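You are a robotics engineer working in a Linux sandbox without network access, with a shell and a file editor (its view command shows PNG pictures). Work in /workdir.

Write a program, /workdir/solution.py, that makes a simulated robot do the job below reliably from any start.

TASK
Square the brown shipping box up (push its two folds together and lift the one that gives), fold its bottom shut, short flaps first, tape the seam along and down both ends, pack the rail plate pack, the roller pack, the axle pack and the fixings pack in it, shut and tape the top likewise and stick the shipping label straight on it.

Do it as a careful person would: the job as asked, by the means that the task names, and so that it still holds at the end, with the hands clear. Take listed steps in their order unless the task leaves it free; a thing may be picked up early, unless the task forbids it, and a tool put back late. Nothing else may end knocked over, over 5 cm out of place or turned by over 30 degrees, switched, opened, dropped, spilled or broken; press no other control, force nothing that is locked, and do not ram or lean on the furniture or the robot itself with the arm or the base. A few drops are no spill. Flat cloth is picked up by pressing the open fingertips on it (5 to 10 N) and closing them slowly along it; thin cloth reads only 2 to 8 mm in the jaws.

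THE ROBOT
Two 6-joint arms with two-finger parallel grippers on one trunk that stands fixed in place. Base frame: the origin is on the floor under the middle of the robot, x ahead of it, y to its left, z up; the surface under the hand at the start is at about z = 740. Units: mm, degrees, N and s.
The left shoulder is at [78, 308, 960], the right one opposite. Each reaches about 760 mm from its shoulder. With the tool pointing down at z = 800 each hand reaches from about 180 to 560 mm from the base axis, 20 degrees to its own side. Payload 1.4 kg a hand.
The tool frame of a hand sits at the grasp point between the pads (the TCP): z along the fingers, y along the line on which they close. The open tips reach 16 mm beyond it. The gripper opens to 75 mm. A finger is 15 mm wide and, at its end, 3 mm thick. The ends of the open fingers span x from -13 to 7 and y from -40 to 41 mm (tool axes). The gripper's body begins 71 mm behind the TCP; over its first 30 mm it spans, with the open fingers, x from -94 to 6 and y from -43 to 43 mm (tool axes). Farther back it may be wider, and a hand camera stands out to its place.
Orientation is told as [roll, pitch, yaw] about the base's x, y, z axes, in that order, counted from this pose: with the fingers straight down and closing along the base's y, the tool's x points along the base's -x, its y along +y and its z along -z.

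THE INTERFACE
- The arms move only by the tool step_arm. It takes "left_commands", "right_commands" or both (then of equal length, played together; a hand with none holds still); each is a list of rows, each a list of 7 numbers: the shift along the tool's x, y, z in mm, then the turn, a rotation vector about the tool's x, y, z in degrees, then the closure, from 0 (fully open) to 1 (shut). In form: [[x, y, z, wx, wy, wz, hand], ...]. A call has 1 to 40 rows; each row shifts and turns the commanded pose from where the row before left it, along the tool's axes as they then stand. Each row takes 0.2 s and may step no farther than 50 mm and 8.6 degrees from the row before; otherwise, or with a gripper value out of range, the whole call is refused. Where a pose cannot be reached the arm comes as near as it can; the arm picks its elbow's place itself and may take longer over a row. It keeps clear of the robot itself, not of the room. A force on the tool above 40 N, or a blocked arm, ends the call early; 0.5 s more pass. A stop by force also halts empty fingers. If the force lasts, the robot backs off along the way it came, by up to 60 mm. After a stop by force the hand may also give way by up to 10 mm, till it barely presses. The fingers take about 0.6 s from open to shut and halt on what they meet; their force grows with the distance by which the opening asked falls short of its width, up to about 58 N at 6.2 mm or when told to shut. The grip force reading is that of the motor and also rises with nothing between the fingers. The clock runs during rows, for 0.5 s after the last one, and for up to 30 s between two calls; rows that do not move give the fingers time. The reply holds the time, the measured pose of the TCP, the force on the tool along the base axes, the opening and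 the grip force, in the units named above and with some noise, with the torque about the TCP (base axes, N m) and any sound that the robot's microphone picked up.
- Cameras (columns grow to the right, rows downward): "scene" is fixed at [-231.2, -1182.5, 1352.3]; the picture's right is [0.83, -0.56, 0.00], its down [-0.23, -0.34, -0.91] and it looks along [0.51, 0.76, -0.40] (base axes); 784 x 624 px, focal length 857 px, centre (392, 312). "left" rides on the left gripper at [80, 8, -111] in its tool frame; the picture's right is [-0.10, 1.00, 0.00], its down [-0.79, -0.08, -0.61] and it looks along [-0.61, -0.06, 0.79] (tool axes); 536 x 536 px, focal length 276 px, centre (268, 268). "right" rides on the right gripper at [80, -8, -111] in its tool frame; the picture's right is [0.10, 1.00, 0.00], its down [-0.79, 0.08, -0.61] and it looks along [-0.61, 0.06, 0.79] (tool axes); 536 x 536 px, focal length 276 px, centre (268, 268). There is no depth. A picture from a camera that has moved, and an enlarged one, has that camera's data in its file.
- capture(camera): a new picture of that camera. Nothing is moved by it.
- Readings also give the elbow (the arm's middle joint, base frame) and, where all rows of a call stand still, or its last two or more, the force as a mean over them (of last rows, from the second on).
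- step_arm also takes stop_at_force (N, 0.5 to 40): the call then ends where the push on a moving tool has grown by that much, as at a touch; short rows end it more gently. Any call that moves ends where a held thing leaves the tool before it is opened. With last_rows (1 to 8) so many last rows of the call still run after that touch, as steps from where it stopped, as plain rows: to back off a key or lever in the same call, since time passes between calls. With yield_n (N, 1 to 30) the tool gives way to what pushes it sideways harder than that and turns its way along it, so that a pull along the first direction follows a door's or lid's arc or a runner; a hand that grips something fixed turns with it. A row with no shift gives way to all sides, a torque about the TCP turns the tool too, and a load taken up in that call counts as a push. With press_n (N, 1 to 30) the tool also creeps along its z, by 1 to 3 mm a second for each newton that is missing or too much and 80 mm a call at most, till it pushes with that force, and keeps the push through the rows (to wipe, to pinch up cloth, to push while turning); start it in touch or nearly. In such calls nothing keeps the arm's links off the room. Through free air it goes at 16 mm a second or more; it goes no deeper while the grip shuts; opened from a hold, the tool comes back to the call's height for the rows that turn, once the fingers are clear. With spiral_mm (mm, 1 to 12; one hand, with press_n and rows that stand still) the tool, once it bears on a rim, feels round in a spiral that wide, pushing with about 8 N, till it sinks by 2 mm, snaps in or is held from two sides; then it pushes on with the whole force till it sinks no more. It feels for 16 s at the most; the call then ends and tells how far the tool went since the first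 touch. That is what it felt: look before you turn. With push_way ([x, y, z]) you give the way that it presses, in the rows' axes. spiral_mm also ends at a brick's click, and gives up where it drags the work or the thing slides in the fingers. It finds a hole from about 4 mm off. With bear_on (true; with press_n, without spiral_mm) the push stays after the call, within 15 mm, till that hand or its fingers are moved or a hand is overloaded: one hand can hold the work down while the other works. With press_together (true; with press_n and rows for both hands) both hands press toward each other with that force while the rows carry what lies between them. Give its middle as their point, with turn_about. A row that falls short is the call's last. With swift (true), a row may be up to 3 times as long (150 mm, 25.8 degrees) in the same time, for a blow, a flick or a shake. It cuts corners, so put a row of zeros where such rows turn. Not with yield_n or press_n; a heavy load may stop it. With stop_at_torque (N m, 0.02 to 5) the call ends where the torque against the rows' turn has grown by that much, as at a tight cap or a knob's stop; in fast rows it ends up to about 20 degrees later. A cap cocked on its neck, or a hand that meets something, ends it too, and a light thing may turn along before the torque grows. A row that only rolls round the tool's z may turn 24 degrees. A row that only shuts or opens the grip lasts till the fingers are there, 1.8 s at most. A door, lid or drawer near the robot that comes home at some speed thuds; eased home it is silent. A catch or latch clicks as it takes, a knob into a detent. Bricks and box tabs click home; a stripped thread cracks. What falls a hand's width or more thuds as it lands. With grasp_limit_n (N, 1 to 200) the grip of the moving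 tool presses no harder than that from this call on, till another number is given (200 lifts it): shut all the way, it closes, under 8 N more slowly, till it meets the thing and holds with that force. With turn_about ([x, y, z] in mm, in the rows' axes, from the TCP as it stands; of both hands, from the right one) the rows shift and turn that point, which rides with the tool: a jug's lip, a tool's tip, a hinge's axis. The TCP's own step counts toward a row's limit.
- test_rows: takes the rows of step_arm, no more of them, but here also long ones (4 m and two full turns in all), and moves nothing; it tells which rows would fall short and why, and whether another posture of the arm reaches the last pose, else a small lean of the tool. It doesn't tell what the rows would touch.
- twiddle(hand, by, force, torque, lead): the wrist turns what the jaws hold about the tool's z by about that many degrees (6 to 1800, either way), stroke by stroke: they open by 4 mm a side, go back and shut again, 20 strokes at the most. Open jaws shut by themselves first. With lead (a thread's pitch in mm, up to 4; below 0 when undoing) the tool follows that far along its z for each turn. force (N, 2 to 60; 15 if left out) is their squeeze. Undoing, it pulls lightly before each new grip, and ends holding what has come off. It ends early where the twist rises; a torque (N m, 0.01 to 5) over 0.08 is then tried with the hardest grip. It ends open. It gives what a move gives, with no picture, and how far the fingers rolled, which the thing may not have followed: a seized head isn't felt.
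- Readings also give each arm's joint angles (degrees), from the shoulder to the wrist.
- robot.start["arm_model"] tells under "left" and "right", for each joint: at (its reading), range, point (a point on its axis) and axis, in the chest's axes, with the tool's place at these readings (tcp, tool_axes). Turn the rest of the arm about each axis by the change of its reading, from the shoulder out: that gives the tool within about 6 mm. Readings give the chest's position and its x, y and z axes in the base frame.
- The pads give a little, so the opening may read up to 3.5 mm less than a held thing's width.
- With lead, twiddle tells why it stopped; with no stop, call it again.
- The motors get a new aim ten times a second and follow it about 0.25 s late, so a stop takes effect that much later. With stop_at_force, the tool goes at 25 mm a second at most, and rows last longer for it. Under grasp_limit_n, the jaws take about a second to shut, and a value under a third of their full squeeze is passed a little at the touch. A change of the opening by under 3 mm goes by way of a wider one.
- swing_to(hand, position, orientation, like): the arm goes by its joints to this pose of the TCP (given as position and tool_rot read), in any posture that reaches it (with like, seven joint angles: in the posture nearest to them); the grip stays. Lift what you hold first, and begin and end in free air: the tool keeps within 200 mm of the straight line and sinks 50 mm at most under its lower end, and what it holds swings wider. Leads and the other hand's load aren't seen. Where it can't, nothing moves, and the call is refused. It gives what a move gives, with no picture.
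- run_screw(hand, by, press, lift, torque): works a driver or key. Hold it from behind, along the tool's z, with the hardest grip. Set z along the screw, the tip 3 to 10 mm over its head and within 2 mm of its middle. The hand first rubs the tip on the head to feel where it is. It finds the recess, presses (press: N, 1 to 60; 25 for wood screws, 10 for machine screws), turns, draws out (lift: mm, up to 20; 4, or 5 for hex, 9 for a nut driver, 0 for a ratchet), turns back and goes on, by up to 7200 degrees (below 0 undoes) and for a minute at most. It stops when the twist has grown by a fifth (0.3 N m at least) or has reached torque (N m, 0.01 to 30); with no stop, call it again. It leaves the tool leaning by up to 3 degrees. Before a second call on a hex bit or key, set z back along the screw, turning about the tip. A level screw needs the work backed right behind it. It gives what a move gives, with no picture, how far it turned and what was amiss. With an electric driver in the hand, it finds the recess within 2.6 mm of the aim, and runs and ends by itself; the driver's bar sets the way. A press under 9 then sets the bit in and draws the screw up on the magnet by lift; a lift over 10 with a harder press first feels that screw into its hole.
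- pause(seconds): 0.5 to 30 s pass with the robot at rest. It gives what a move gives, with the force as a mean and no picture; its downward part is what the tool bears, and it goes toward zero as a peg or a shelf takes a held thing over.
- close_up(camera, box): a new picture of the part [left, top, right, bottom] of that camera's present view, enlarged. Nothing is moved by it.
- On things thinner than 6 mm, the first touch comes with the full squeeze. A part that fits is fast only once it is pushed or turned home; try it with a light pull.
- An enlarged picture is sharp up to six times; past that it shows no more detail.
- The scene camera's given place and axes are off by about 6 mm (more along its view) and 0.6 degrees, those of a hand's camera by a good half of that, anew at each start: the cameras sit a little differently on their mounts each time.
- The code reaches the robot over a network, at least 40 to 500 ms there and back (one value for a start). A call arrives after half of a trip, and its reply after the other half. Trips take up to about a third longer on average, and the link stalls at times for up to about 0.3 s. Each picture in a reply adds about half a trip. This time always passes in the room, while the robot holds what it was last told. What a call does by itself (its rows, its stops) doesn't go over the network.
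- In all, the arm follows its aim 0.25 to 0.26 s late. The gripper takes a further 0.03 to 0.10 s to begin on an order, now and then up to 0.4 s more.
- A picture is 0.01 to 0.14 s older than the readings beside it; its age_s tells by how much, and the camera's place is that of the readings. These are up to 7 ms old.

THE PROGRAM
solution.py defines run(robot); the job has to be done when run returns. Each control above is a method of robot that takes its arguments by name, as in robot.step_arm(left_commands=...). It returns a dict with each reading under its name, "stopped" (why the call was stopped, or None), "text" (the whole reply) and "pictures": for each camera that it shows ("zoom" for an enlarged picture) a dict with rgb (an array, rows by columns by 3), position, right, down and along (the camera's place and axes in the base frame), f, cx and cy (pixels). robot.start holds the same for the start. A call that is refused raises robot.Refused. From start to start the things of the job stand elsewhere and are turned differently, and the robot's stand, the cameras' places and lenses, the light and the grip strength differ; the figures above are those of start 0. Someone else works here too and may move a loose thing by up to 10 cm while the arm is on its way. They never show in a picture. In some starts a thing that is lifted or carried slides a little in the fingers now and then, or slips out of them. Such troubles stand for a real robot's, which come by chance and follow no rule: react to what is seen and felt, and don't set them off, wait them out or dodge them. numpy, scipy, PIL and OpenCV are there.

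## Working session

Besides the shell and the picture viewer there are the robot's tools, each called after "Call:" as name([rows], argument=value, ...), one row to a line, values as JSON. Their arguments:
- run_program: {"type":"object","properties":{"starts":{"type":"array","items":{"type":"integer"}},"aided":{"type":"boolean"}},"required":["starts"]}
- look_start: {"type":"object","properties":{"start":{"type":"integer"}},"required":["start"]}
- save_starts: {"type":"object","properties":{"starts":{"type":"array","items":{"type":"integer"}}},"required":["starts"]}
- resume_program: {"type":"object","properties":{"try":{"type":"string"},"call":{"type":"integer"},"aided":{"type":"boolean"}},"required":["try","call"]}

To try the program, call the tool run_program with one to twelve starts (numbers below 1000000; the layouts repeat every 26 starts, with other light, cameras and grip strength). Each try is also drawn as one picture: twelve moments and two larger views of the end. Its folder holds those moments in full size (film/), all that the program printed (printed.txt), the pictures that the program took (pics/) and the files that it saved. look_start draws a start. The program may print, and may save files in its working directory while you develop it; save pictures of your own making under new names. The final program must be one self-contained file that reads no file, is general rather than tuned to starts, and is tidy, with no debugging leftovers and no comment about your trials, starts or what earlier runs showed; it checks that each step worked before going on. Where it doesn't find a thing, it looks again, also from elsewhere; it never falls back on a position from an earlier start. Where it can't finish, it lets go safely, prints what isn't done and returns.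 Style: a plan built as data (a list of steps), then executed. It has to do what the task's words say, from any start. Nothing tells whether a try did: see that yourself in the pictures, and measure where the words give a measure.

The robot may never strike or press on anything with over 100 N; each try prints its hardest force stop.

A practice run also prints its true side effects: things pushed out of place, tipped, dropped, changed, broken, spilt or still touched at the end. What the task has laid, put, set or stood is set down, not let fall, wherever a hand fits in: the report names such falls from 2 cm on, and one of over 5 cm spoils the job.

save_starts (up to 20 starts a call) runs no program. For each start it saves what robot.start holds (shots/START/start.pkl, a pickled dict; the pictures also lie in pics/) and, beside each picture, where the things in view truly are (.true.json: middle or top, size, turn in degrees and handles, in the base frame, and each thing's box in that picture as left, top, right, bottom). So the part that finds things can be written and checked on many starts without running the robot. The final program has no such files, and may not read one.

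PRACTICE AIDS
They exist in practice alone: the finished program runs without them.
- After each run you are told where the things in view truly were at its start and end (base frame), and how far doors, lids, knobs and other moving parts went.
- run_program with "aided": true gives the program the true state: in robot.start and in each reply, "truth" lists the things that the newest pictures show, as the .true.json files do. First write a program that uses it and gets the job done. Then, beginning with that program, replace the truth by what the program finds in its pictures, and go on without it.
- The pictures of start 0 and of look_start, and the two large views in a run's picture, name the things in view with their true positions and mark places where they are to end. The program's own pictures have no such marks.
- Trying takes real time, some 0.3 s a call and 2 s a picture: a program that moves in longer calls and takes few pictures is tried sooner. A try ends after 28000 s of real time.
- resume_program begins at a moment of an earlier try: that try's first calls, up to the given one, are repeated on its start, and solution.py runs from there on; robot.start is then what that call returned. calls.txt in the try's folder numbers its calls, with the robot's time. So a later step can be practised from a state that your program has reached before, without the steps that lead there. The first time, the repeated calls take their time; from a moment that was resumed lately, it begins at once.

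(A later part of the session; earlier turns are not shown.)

```bash
cd /workdir && cat src/j_packs.py; awk '$1>=584 && $1<1002' runs/069_start86/log.txt | grep -v "==" | cut -c1-150 | head -70
```

```text
# ---------------------------------------------------------------- the packs
# They wait on the left, clear of the work, and go into the middle of the box in two stacks, which leaves the short flaps room to bend.
# The long pack lies toward one end, so that the flap at the other can be bent past it.

STACKS = {"rail plate": (25, 27, None), "roller": (0, -27, None), "axle": (0, -27, "roller"), "fixings": (0, 27, "rail plate")}
WAITING_LINE, HOVER = 150.0, 52.0
DEPTHS = (1, 0.8, 0.6, 0.3, 0.15)


def pack_grip(name, flip, tilt, shift=0.0, lean=0.0):
    """The tool's pose, in a pack's frame, when it holds the pack across its width."""
    tips = (shift, 0, 8 + 26 * abs(sin(lean)) - PACKS[name][2] / 2)
    return pose(rot=turn(EZ, 180 * flip)) @ tip_at(tips, turn(EX, lean) @ turn(EY, -tilt) @ TOOL_DOWN)


def pack_load(name, grip):
    length, _, height = PACKS[name]
    return Load(name, grip, 1.2, balls=[(x * (length - height) / 2, y, 0, height / 2) for x in (-1, -0.5, 0, 0.5, 1) for y in (-8, 8)])


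def squared(grip):
    """What becomes of a leaning grip when the jaws have turned the pack square to them."""
    return pose(grip[:3, 3], tool_axes(grip[:3, 2] * (1, 0, 1), EY * grip[1, 1]))


def above(tool, up=HOVER):
    """A pose from which the fingers come down to another without straying along the line on which they close."""
    return shifted(tool, up * (EZ - tool[2, 1] * tool[:3, 1]))


def pick_cases(scene, name, tool):
    return [(each, scene.blocks(name)) for each in (tool, above(tool))]


def any_grip(job, name):
    """An arm and a grip with which a pack can be taken where it lies, and the room that they have."""
    frame, found = job.scene.packs[name], []
    for arm in job.rig.arms:
        for flip in (0, 1):
            numbers, room = best_posture(arm, lambda *numbers: pick_cases(job.scene, name, frame @ pack_grip(name, flip, *numbers)),
                                         [(-15, 8, 48), (-8, 0, 8), (-12, 0, 12)], PACKS[name][1] + 20, tries=40)
            found.append((arm, pack_grip(name, flip, *numbers), room))
    return max(found, key=lambda way: way[2] + 25 * (way[0] is job.rig.left))


def take_pack(job, name, arm, grip):
    rig, scene = job.rig, job.scene
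    last, width = scene.packs[name], PACKS[name][1]
    rig.travel(arm, above(last @ grip), scene.blocks(), width + 24)
    if strayed(last, see_pack(job, name, roam=False), 15, 12):
        raise Trouble("the %s pack is no longer where it was" % name)
    tool = scene.packs[name] @ grip
    arm.opening = max(width + vec(24, 18, 12), key=lambda opening: min(5, clearances(arm.shape(tool, opening)[0][:12], scene.blocks(name, "table")).min()))
    rig.move({arm: above(tool, 32)}, rest=1)
    rig.move({arm: rig.settle(arm, above(tool, 32)) @ tool}, rest=1)
    if abs(rig.grip(arm, 45) + 2 - width) > 6:
        raise Trouble("the fingers have missed the %s pack" % name)
    along, _, up = (inverse(scene.packs[name]) @ rig.at(arm))[:3, 3]
    arm.load = pack_load(name, squared(pose((along, grip[1, 3], up), grip[:3, :3])))
    rig.move({arm: above(tool)}, rest=1)


def check_pack_in_hand(job, arm):
    name = arm.load.name
    grip = find_in_hand(job.eyes.shoot(arm), name, [CUBE * PACKS[name] / 2], arm.load.grip)
    if grip is None:
        raise Trouble("the %s pack has slipped" % name)
    if strayed(grip, arm.load.grip, 14, 8):
        raise Trouble("the %s pack has turned in the fingers" % name)
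    arm.load = pack_load(name, grip)


def release_pack(job, arm, place):
    """Sets the pack down at a place just under it."""
    rig, width = job.rig, PACKS[arm.load.name][1]
    tool = place @ arm.load.grip
    rig.move({arm: shifted(tool, 10 * EZ)}, rest=1)
    tool = rig.settle(arm, shifted(tool, 10 * EZ)) @ tool
    rig.move({arm: shifted(tool, -2 * EZ)}, speed=60, rest=1)
    arm.load = Load()
    rig.move({arm: tool})
    rig.jaws(arm, width + 11)


def lay_flat(job, name):
    """Tips a pack over if it has come to rest on its side or its end."""
    rig, scene, last = job.rig, job.scene, job.scene.packs[name]
    high, wide = abs(last[2, :3] @ PACKS[name]), PACKS[name][2]
    if abs(last[2, 2]) > 0.5:
        return

    def tipping(angle, back, flip, way, tilt, lean):
        edge = flat_pose(*last[:2, 3], TABLE + angle / 20, heading(last[:3, 2]) + 90 + 180 * flip) @ pose(way * wide / 2 * EY, turn(EX, -way * angle))
        return edge @ tip_at((0, -way * wide / 2, high - 18), turn(EX, way * lean) @ turn(EY, -tilt) @ TOOL_DOWN) @ pose(-back * EZ)

    def plan(arm, *manner):
        posture, room = best_posture(arm, lambda *posture: [(tipping(*stage, *manner, *posture), scene.blocks(name)) for stage in itertools.product((48, 0), (0, HOVER))],
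                                     [(-15, 8, 45), (0, 0, 8)], wide + 20, tries=40)
        return room, arm, (*manner, *posture)

    room, arm, manner = max((plan(*each) for each in itertools.product(rig.arms, (0, 1), (1, -1))), key=lambda found: found[0])
    if room < -4:
        raise Trouble("no hand can tip the %s pack over" % name)
    make_way(job, arm)
    rig.travel(arm, tipping(0, HOVER, *manner), scene.blocks(), wide + 24)
    if strayed(last, see_pack(job, name, roam=False), 8, 8):
        raise Trouble("the %s pack is no longer where it was" % name)
    rig.move({arm: tipping(0, 0, *manner)}, rest=1)
    rig.grip(arm, 20)
    rig.move({arm: [tipping(angle, 0, *manner) for angle in (16, 32, 48)]}, rest=1)
    rig.jaws(arm, wide + 20)
    rig.move({arm: tipping(48, HOVER, *manner)}, speed=40, rest=1)
    if abs(see_pack(job, name)[2, 2]) < 0.5:
        raise Trouble("the %s pack still does not lie flat" % name)


def waiting_place(job, name, arm, grip):
    """The free place farthest from the work where an arm can put a pack, and the left one can take it again."""
    scene, left = job.scene, job.rig.left

    def needs(frame, half):
        fingers = [(x, side * (half[1] + 12), 0, 9) for x in (-14, 0, 14) for side in (-1, 1)]
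        return moved_balls(frame, np.vstack([speckle((np.eye(4), half * (1, 1, 0))) + (0, 0, 0, 7), fingers]))

    half, blocks, places = PACKS[name] / 2, scene.blocks(name, "table"), []
    others = np.vstack([(0, 0, 0, 0)] + [needs(frame, PACKS[other] / 2) for other, frame in scene.packs.items() if other != name])
    for x, y, skew in itertools.product(range(240, 600, 14), range(0, int(scene.left_edge) - 25, 14), (0, -20, 20, -45, 45)):
        out = vec(x, y) - ARM_BASE["left"][:2]
        place = flat_pose(x, y, TABLE + half[2], heading(out) + skew)
        outline = apply(place, CUBE * half)
        if norm(out) > 265 and outline[:, 0].min() > scene.front_edge + 12 and outline[:, 1].max() < scene.left_edge - 14:
            places.append((min(outline[:, 1].min(), WAITING_LINE + 15) + 0.08 * min(y, 390) - 0.08 * abs(norm(out) - 330) - 0.2 * abs(skew), place))
    for _, place in sorted(places, key=lambda pair: -pair[0]):
        if min(clearances(others, [(place, half)]).min(), clearances(needs(place, half), blocks).min()) > 2:
            for turned in (place, place @ pose(rot=turn(EZ, 180))):
                if min(posture_room(each, pick_cases(scene, name, tool), 70) for each, tool in ((arm, turned @ grip), (left, place @ pack_grip(name, 0, 14)))) > 6:
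                    return turned
    raise Trouble("there is no free place for the %s pack" % name)


def set_pack_aside(job, name):
    rig, scene = job.rig, job.scene
    lay_flat(job, name)
    arm, grip, room = any_grip(job, name)
    if room < -4:
        raise Trouble("no hand can take the %s pack" % name)
    place = waiting_place(job, name, arm, squared(grip))
    make_way(job, arm)
    take_pack(job, name, arm, grip)
    rig.travel(arm, above(place @ arm.load.grip), scene.blocks(name))
    scene.packs[name] = place
    check_pack_in_hand(job, arm)
    release_pack(job, arm, place)
    rig.move({arm: above(rig.aim[arm])}, rest=1)
    see_pack(job, name)


def clear_work_place(job):
    """Moves the packs that lie where the box and the hands will have to go, and the others too if they take up too much room."""
    scene, moves = job.scene, dict.fromkeys(PACKS, 0)

    def in_the_way(name):
        return apply(scene.packs[name], CUBE * PACKS[name] / 2)[:, 1].min() < WAITING_LINE - 12

    while any(in_the_way(name) for name in PACKS):
        names = ([name for name in PACKS if in_the_way(name) and moves[name] < 2] or [name for name in PACKS if not moves[name] and any_grip(job, name)[2] > 4]
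                 or [name for name in PACKS if in_the_way(name) and moves[name] < 3])
        if not names:
            return
        name = next((name for name in sorted(names, key=moves.get) if any_grip(job, name)[2] > 4), names[0])
        set_pack_aside(job, name)
        moves[name] += 1


def place_in_box(box, name):
    along, across, under = STACKS[name]
    return box.frame @ pose((along, across, 2 * CARD + PACKS[name][2] / 2 + (PACKS[under][2] if under else 0)))


def plan_lowering(job, name):
    """The grip with which the left hand can reach a pack's place in the box, and the pack's poses on its way there from above (1)."""
    scene, blocks = job.scene, job.scene.blocks(name)

    def lowering(share, lean, lean_x, lean_y):
        place, high = place_in_box(scene.box, name), ramp(share, (0.3, 1), (0, 1))
        rise = TABLE + scene.box.top + FLAP + 28 + PACKS[name][2] / 2 - place[2, 3]
        return place @ pose((0, STACKS[name][1] * ramp(share, (0.2, 0.6), (0, -0.6)), share * rise), from_rotvec((lean + high * (lean_y - lean), high * lean_x, 0)))

    def cases(tilt, shift, *leans):
        return [(lowering(share, *leans) @ pack_grip(name, 0, tilt, shift), blocks) for share in (0, 1, 0.3, 0.65)]

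    tilt, shift, *leans = choose(job.rig.left, cases, [(0, 10, 18), (-10, 2, 16), (-10, 0, 10), (-25, 0, 10), (-10, 0, 25)], PACKS[name][1] + 12)
    return pack_grip(name, 0, tilt, shift), lambda share: lowering(share, *leans)


def leave_in_box(job, lowering):
    rig, left = job.rig, job.rig.left
    name, grip = left.load.name, left.load.grip
    release_pack(job, left, lowering(0))
    job.scene.packs.pop(name, None)
    rig.move({left: [lowering(share) @ grip for share in DEPTHS[::-1]]}, speed=150, rest=1)


def put_in_box(job, name):
    rig, scene, left = job.rig, job.scene, job.rig.left
    if name not in scene.packs:
        return
    lay_flat(job, name)
    grip, lowering = plan_lowering(job, name)

    def room(frame):
        return posture_room(left, pick_cases(scene, name, frame @ grip), PACKS[name][1] + 20)

    def best_way_round():
        return max((scene.packs[name] @ pose(rot=turn(EZ, angle)) for angle in (0, 180)), key=room)

    if room(best_way_round()) < 2:
        set_pack_aside(job, name)
    scene.packs[name] = best_way_round()
    swept = np.vstack([left.shape(lowering(share) @ grip)[0] for share in (0, 1)])
    rig.travel(rig.right, lookout(rig.right, int(between(swept, rig.right.shape(lookout(rig.right, 1))[0]) > 45)), scene.blocks())
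    take_pack(job, name, left, grip)
    rig.travel(left, lowering(1) @ left.load.grip, scene.blocks(name))
    check_pack_in_hand(job, left)
    expect_box(job)
    rig.move({left: [lowering(share) @ left.load.grip for share in DEPTHS]})
    leave_in_box(job, lowering)


def centre_in_box(job, name):
    """Looks for a pack in the box, and shifts it if it is in the way of a short flap."""
    rig, scene, left = job.rig, job.scene, job.rig.left
    grip, lowering = plan_lowering(job, name)
    if strayed(rig.aim[left], lowering(1) @ grip, 30, 15):
        rig.travel(left, lowering(1) @ grip, scene.blocks(), PACKS[name][1] + 11)
    for _ in range(3):
        picture = job.eyes.shoot(left)
        place = place_in_box(see_box(job, [picture], roam=False), name)
        found = fit_on_table([picture], name, [CUBE * PACKS[name] / 2], [place], scene.blocks("table"), (20, 12, 6, 4, 3), least=0.3)
        if found is None or strayed(place, found, 25, 10):
            floor = apply(scene.box.frame, [(u, v, 25) for u in range(-116, 117, 4) for v in range(-80, 81, 4)])
            if sample(picture.mask(name) * (picture.rgb @ COLOURS[name][4] > 35), picture.project(floor)[0]).sum() < 15:
                raise Trouble("the %s pack is not in the box" % name)
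            return
        if abs((inverse(place) @ found)[0, 3]) < (3 if STACKS[name][2] else 5):
            return
        rig.move({left: [lowering(share) @ grip for share in (*DEPTHS, 0)]}, rest=1)
        rig.grip(left, 45)
        left.load = pack_load(name, shifted(grip, ((inverse(found) @ rig.at(left))[0, 3] - grip[0, 3]) * EX))
        leave_in_box(job, lowering)


584   box 2 T2 382,-9,-86 s-1 0,0,0,0 err 17,11,5 q0.60/7.0 W87 b92/91/90/90 t0/0/1/0
598   box 2 T3 370,-10,-93 s-1 0,0,0,0 err 7,9,-1 q0.89/4.4 W87 b90/89/90/90 t0/0/1/0
607   pack 2 rail 397,337,6 err 7,-2,0 q1.00/2.6
619   in_hand  rail 2,0,-3 0,0,0
619   box 2 T3 369,-15,-94 s-1 0,0,0,0 err 6,4,-2 q0.12/29.4 W87 b90/89/90/90 t0/0/1/0
632   box 1 NONE q0.20/3.6 []
632   box 3 T3 366,-21,-93 s-3 0,0,0,0 err 2,-3,-1 q0.90/1.3 W87 b89/89/90/90 t0/0/1/0
632   lies rail -8,3,-1 q1.00/1.2
648   box 1 NONE q0.26/3.3 []
648   box 3 T3 367,-21,-93 s-3 0,0,0,0 err 3,-1,-1 q0.86/2.6 W87 b89/89/90/90 t0/0/1/0
648   lies rail -4,1,-1 q1.00/1.3
648   choose left 3 9,14,1,-1,2
654   pack 2 roll 368,251,-11 err 4,-3,0 q1.00/1.6
666   in_hand  roll -1,0,-2 0,0,0
666   box 3 T3 366,-22,-93 s-4 0,0,0,0 err 2,-3,-1 q0.80/2.1 W87 b?/89/90/90 t0/0/1/0
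678   choose left 2 10,16,0,-7,-3
678   box 1 T3 366,-26,-92 s-3 0,0,0,0 err 3,-7,0 q0.94/1.3 W87 b?/89/90/90 t0/0/1/0
678   lies roll -2,0,-1 q0.85/1.1
686   pack 3 axle 518,350,6 err 3,-3,0 q0.98/1.5
700   in_hand  axle -2,0,-1 0,-1,0
700   box 3 T3 366,-23,-93 s-4 0,0,0,0 err 2,-4,-1 q0.83/1.6 W87 b?/89/90/90 t0/0/1/0
711   box 1 T3 366,-27,-93 s-4 0,0,0,0 err 3,-8,0 q0.87/1.6 W87 b?/89/90/90 t0/0/1/0
711   lies axle -1,0,-1 q0.82/1.3
716   pack 3 fixi 455,237,-80 err 1,-6,0 q1.00/1.6
728   in_hand  fixi 0,0,-2 0,-1,0
728   box 3 T3 366,-23,-93 s-4 0,0,0,0 err 3,-4,-1 q0.75/1.9 W87 b?/89/90/90 t0/0/1/0
739   box 1 T3 366,-27,-93 s-4 0,0,0,0 err 3,-8,-1 q0.95/1.6 W87 b?/89/?/90 t0/0/1/0
739   lies fixi -5,1,0 q0.97/1.3
753   box 1 T3 366,-28,-93 s-4 0,0,0,0 err 2,-8,-1 q0.98/1.4 W87 b?/89/?/90 t0/-1/1/0
753   lies fixi -1,3,0 q0.89/1.4
759   box 3 T3 367,-18,-93 s-3 0,0,0,0 err 3,2,-1 q0.76/1.4 W87 b89/89/?/? t0/-1/1/0
782   box 3 T3 366,-23,-92 s0 90,90,0,0 err 2,-3,0 q0.66/1.3 W87 b89/89/?/? t92/65/0/0
782 !! Trouble: a short flap has not gone down far enough @fold_short_flaps
791   box 3 T3 371,-23,-93 s0 0,0,0,0 err 7,-3,-1 q0.46/2.9 W87 b89/?/?/? t92/65/0/0
791   gun 3 601,-454,40 err 0,0,0 q0.96/2.3
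801   box 3 T3 367,-18,-94 s0 0,0,0,0 err 3,2,-2 q0.73/1.4 W87 b89/89/90/90 t92/65/0/0
824   box 3 T3 366,-24,-92 s0 90,90,0,0 err 2,-4,0 q0.65/1.3 W87 b?/89/90/90 t93/65/0/0
824 !! Trouble: a short flap has not gone down far enough @fold_short_flaps
833   box 3 T3 371,-23,-93 s-1 90,90,0,0 err 7,-3,-1 q0.45/2.9 W87 b?/?/?/? t93/65/0/0
833   gun 3 601,-454,40 err 0,0,0 q0.97/2.3
843   box 3 T3 363,-26,-93 s-1 90,90,0,0 err -1,-6,0 q0.13/24.0 W87 b?/89/90/90 t93/65/0/0
866   box 3 T3 365,-20,-93 s-1 90,90,0,0 err 1,0,-1 q0.65/1.3 W87 b?/89/90/90 t95/65/0/0
866 !! Trouble: a short flap has not gone down far enough @fold_short_flaps
874   box 3 T3 371,-23,-93 s-2 90,90,0,0 err 7,-3,-1 q0.45/2.9 W87 b?/?/?/? t95/65/0/0
874   gun 3 601,-454,40 err 0,0,0 q0.96/2.3
885   box 3 T3 366,-19,-92 s-2 90,90,0,0 err 2,1,0 q0.36/29.3 W87 b89/89/90/90 t95/65/0/0
908   box 3 T3 366,-24,-92 s0 90,90,0,0 err 2,-4,0 q0.66/1.3 W87 b?/89/90/90 t95/65/0/0
908 !! Trouble: a short flap has not gone down far enough @fold_short_flaps
916   box 3 T3 371,-23,-93 s0 90,90,0,0 err 7,-3,-1 q0.46/2.9 W87 b?/?/?/? t95/65/0/0
916   gun 3 602,-454,40 err 0,0,0 q0.96/2.3
927   box 3 T3 363,-24,-93 s-1 90,90,0,0 err -1,-5,0 q0.13/25.7 W87 b?/89/90/90 t95/65/0/0
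950   box 3 T3 365,-24,-92 s0 90,90,0,0 err 1,-4,0 q0.67/1.3 W87 b?/89/90/90 t95/65/0/0
950 !! Trouble: a short flap has not gone down far enough @fold_short_flaps
959   box 3 T3 370,-23,-93 s0 0,0,0,0 err 6,-3,-1 q0.46/2.9 W87 b?/?/?/? t95/65/0/0
959   gun 3 601,-454,40 err 0,1,0 q0.96/2.3
970   box 3 T3 363,-26,-95 s0 0,0,0,0 err -1,-6,-2 q0.78/1.3 W87 b89/89/90/90 t95/65/0/0
992   box 3 T3 365,-20,-93 s-1 90,90,0,0 err 1,0,0 q0.66/1.3 W87 b?/89/90/90 t95/65/0/0
992 !! Trouble: a short flap has not gone down far enough @fold_short_flaps
1001   box 3 T3 370,-23,-93 s-2 0,0,0,0 err 6,-3,-1 q0.45/2.9 W87 b?/?/?/90 t95/65/0/0
1001   gun 3 601,-454,40 err 0,1,0 q0.96/2.3
1001 !! Not done: fold the top's short flaps; turn the box for shutting its top; fold the top's far long flap; fold the top's near long flap; tape the
```

```bash
cd /workdir && cat src/h_look.py; grep -n "def find_box" -B2 -A48 src/g_find.py
```

```text
# ---------------------------------------------------------------- looking

# Joint angles. Those of the survey differ enough to show up the errors of all joints; the lookouts are high above everything.
SURVEY = {"left": [(-30, 42, 52, 76, -39, 103), (-65, 25, 109, 19, 28, 95), (-26, 28, 129, -53, -37, 83),
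                   (-49, -20, 148, -15, 14, 22), (-32, 25, 136, -57, -67, -65), (-52, 47, 55, 58, -10, -72), (19, -10, 113, 80, -41, -90)],
          "right": [(-28, 41, 74, 80, 28, -53), (-69, -7, 147, -1, 65, -95), (-33, 26, 113, 53, 58, 98),
                    (43, -16, 97, 79, -29, 102), (56, -6, 147, 9, -51, 89), (51, 30, 97, 71, -46, -94)]}
LOOKOUTS = {"left": [(-8, -3, 81, 77, 0, 0), (-35, -10, 80, 76, 0, 0), (19, -10, 111, 79, -41, -90), (5, 12, 70, 70, -40, 60),
                     (-20, -15, 103, 66, 25, 67), (13, -18, 89, 78, -26, -92)],
            "right": [(-25, -3, 81, 77, 0, 0), (15, -10, 80, 76, 0, 0), (45, -15, 107, 73, -30, -101), (-50, 25, 70, 55, 45, -60),
                      (-60, 5, 75, 70, 15, 0), (-18, -17, 108, 76, -18, -35)]}
# Where things may stand before they have been seen.
UNSEEN = STAND_BLOCKS + [block(np.eye(4), (130, -1500, 0), (1500, 1500, 830)), block(np.eye(4), (615, -1500, 0), (1500, 1500, 1020)),
                         block(np.eye(4), (-500, 560, 0), (1500, 1500, 2000))]


def lookout(arm, number=0):
    return arm.tool(LOOKOUTS[arm.side][number] + arm.errors[:6])


def obstacles(job, arm):
    return UNSEEN if job.scene.feeder is None else job.scene.blocks(arm.load.name)


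def make_way(job, arm):
    """Takes the other arm out of this one's way."""
    other = job.rig.other(arm)
    if strayed(job.rig.aim[other], lookout(other), 20, 5):
        job.rig.travel(other, lookout(other), job.scene.blocks())


def views(job, first, roam=True):
    """Some pictures, then ever more new ones: from where the cameras are and, if the hands may roam, from the lookouts."""
    yield first
    yield [job.eyes.shoot(arm) for arm in (None, *job.rig.arms)]
    pictures = []
    for number in range(len(LOOKOUTS["left"]) * roam):
        for arm in job.rig.arms:
            job.rig.travel(arm, lookout(arm, number), obstacles(job, arm), 0 if number and not job.rig.squeeze[arm] else None)
        pictures += [job.eyes.shoot(arm) for arm in (None, *job.rig.arms)]
        yield pictures


def seek(job, name, first, finder, roam=True):
    for pictures in views(job, first, roam):
        found = finder(pictures)
        if found is not None:
            return found
    raise Trouble("the %s is not to be seen" % name)


def peer(job, arm, point, way):
    """A picture of a point by an arm's camera, from as near to one direction as the arm can come."""
    rig, blocks, chance = job.rig, job.scene.blocks(), np.random.default_rng(0)
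    others = rig.other(arm).shape(rig.at(rig.other(arm)))[0]
    for spread in np.linspace(0, 0.6, 900):
        out = unit(unit(way) + chance.normal(0, spread, 3))
        tool = pose(point + chance.uniform(230, 360) * out, tool_axes(-out, chance.normal(size=3)) @ turn(EX, -22)) @ inverse(MOUNTS[arm.side])
        if rig.room(arm, tool, blocks, others) > 25:
            rig.travel(arm, tool, blocks)
            break
    return job.eyes.shoot(arm)


def close_look(job, blocks):
    return job.eyes.look(np.vstack([speckle(each) for each in blocks])[:, :3])


def see_pack(job, name, pictures=None, roam=True):
    scene = job.scene
    last = scene.packs.get(name, np.eye(4))
    found = seek(job, name + " pack", pictures or close_look(job, [(last, PACKS[name] / 2)]),
                 lambda pictures: find_pack(pictures, name, scene.blocks(name, "table", "label"), last, scene.table), roam)
    scene.packs[name] = pose(found[:3, 3], turn(EZ, 180 * (found[:3, 0] @ last[:3, 0] < 0)) @ found[:3, :3])
    return scene.packs[name]


def see_gun(job, pictures=None, roam=True):
    scene = job.scene
    scene.gun = seek(job, "tape gun", pictures or job.eyes.look(apply(scene.gun, np.vstack(GUN_RED))),
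                     lambda pictures: find_gun(pictures, scene.blocks("gun", "table"), scene.gun, scene.table), roam)
    return scene.gun


def see_box(job, pictures=None, roam=True):
    scene = job.scene
    scene.box = seek(job, "box", pictures or close_look(job, scene.box.blocks()),
                     lambda pictures: find_box(pictures, (scene.box, *scene.doubts), scene.blocks("box", "table")), roam)
    scene.doubts = []
    return scene.box


def expect_box(job):
    """Makes sure that the box still is as it was."""
    last, box = job.scene.box, see_box(job, roam=False)
    if strayed(last.frame, box.frame, 20, 7):
        raise Trouble("the box is no longer where it was")
    return box


def survey(job):
    """Looks at the table from many sides, which tells the errors of the arms and cameras and where everything is."""
    rig, eyes, scene = job.rig, job.eyes, job.scene
    for arm in rig.arms:
        rig.travel(arm, lookout(arm), UNSEEN, 0)
    pictures = [eyes.shoot()]
    for arm in rig.arms:
        for joints in SURVEY[arm.side] + LOOKOUTS[arm.side][:1]:
            rig.travel(arm, arm.tool(vec(*joints)), UNSEEN)
            pictures.append(eyes.shoot(arm))
    pictures.append(eyes.shoot())
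    flat = calibrate(eyes, pictures)
    if flat is None:
        raise Trouble("the flat box is not to be seen")
    table = top_view(pictures, bare_table, 0)
    scene.box, scene.board, (scene.front_edge, scene.left_edge) = tube(flat, 0), find_board(table, flat), find_table_edges(table)
    scene.feeder = seek(job, "label", pictures[1:-1], lambda pictures: find_feeder(pictures, None, scene.table))
    see_gun(job, pictures[1:-1])
    for name in PACKS:
        see_pack(job, name, pictures[1:-1])
    calibrate(eyes, pictures, scene.blocks("box", "table"))  # now it is known what hides parts of the box
    scene.gun_home = scene.gun


105-
106-
107:def find_box(pictures, guesses, blocks):
108-    """Tries some guesses, the likeliest first, where they are and then wherever the pictures show most card."""
109-
110-    def tried(guess, frame):
111-        box, borne = fit_box(pictures, guess.moved(frame), blocks)
112-        return borne - 0.15 * strayed(guess.frame, box.frame, 30, 10) - 0.04 * (guess is not guesses[0]), box
113-
114-    def spot(guess):
115-        half = np.abs(apply(inverse(guess.frame), np.vstack(corners(guess.blocks())))).max(axis=0)[:2]
116-        view = np.minimum(*(top_view(pictures, lambda picture: picture.mask("card"), share * guess.height, blocks) for share in (0.2, 1.8)))
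117-        return match(view, [(*-half, *half)], [(*-half - 30, *half + 30)], place_of(guess.frame)[2] + np.arange(-40, 41, 8))
118-
119-    flats, others = [guess for guess in guesses if guess.skew > 85], [guess for guess in guesses if guess.skew <= 85]
120-    found = [(0.53, None)] + [tried(guess, guess.frame) for guess in others]
121-    if max(merit for merit, _ in found) < 0.65:
122-        base = find_flat(pictures, blocks, flats[0].base) if flats else None
123-        if base is not None:
124-            return tube(base, 0)
125-        found += [tried(guess, spot(guess)) for guess in others]
126-    return max(found, key=lambda pair: pair[0])[1]
127-
128-
129-def brightness(picture):
130-    return np.log(picture.hsv[..., 2] + 10)
131-
132-
133-def find_feeder(pictures, last, area):
134-    """Finds the white label on the dark feeder."""
135-    frame = match(top_view(pictures, brightness, LABEL_HEIGHT), [(*-LABEL / 2, *LABEL / 2)], [(-30, -58, 82, 58)], range(-72, 73, 6), area)
136-    return fit_on_table(pictures, "white", [CUBE[::2] * (*LABEL / 2, 0) + LABEL_HEIGHT * EZ], (last, frame), (), (8, 5, 3, 3))
137-
138-
139-def bare_table(picture):
140-    """Where a picture has the table's cool grey."""
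141-    smooth = cv2.GaussianBlur(picture.rgb, (0, 0), 1.5)
142-    tint = (smooth[..., 2] - smooth[..., 0]) / (smooth.mean(axis=2) + 10)
143-    return np.float32((tint > 0.025) & (tint < 0.2) & (smooth[..., 1] > 85))
144-
145-
146-def find_board(table, flat):
147-    """Finds the foot of the instruction board, behind the box."""
148-    behind = (MAP_X > flat[0, 3] + 140) & (np.abs(MAP_Y - apply(flat, HALF_WIDTH * EX)[1]) < 200)
149-    return match(-table, [(0, -210, 50, 210)], [(-24, -210, 0, 210)], range(-30, 31, 3), behind)
150-
151-
152-def find_table_edges(table):
153-    """The table's front and left edge."""
154-    bare = np.nan_to_num(table) > 0.6
155-    front = MAP_X[0][np.argmax(bare.mean(axis=0) > 0.25)]
```

```bash
cd /workdir && wc -l src/*.py
```

```text
   121 src/a_geom.py
   191 src/b_body.py
   218 src/c_rig.py
   117 src/d_things.py
   194 src/e_sight.py
   110 src/f_eyes.py
   158 src/g_find.py
   124 src/h_look.py
   252 src/j_packs.py
   121 src/k_square.py
   143 src/l_carry.py
   165 src/m_flaps.py
   352 src/n_tape.py
   115 src/o_label.py
   110 src/z_plan.py
  2491 total
```

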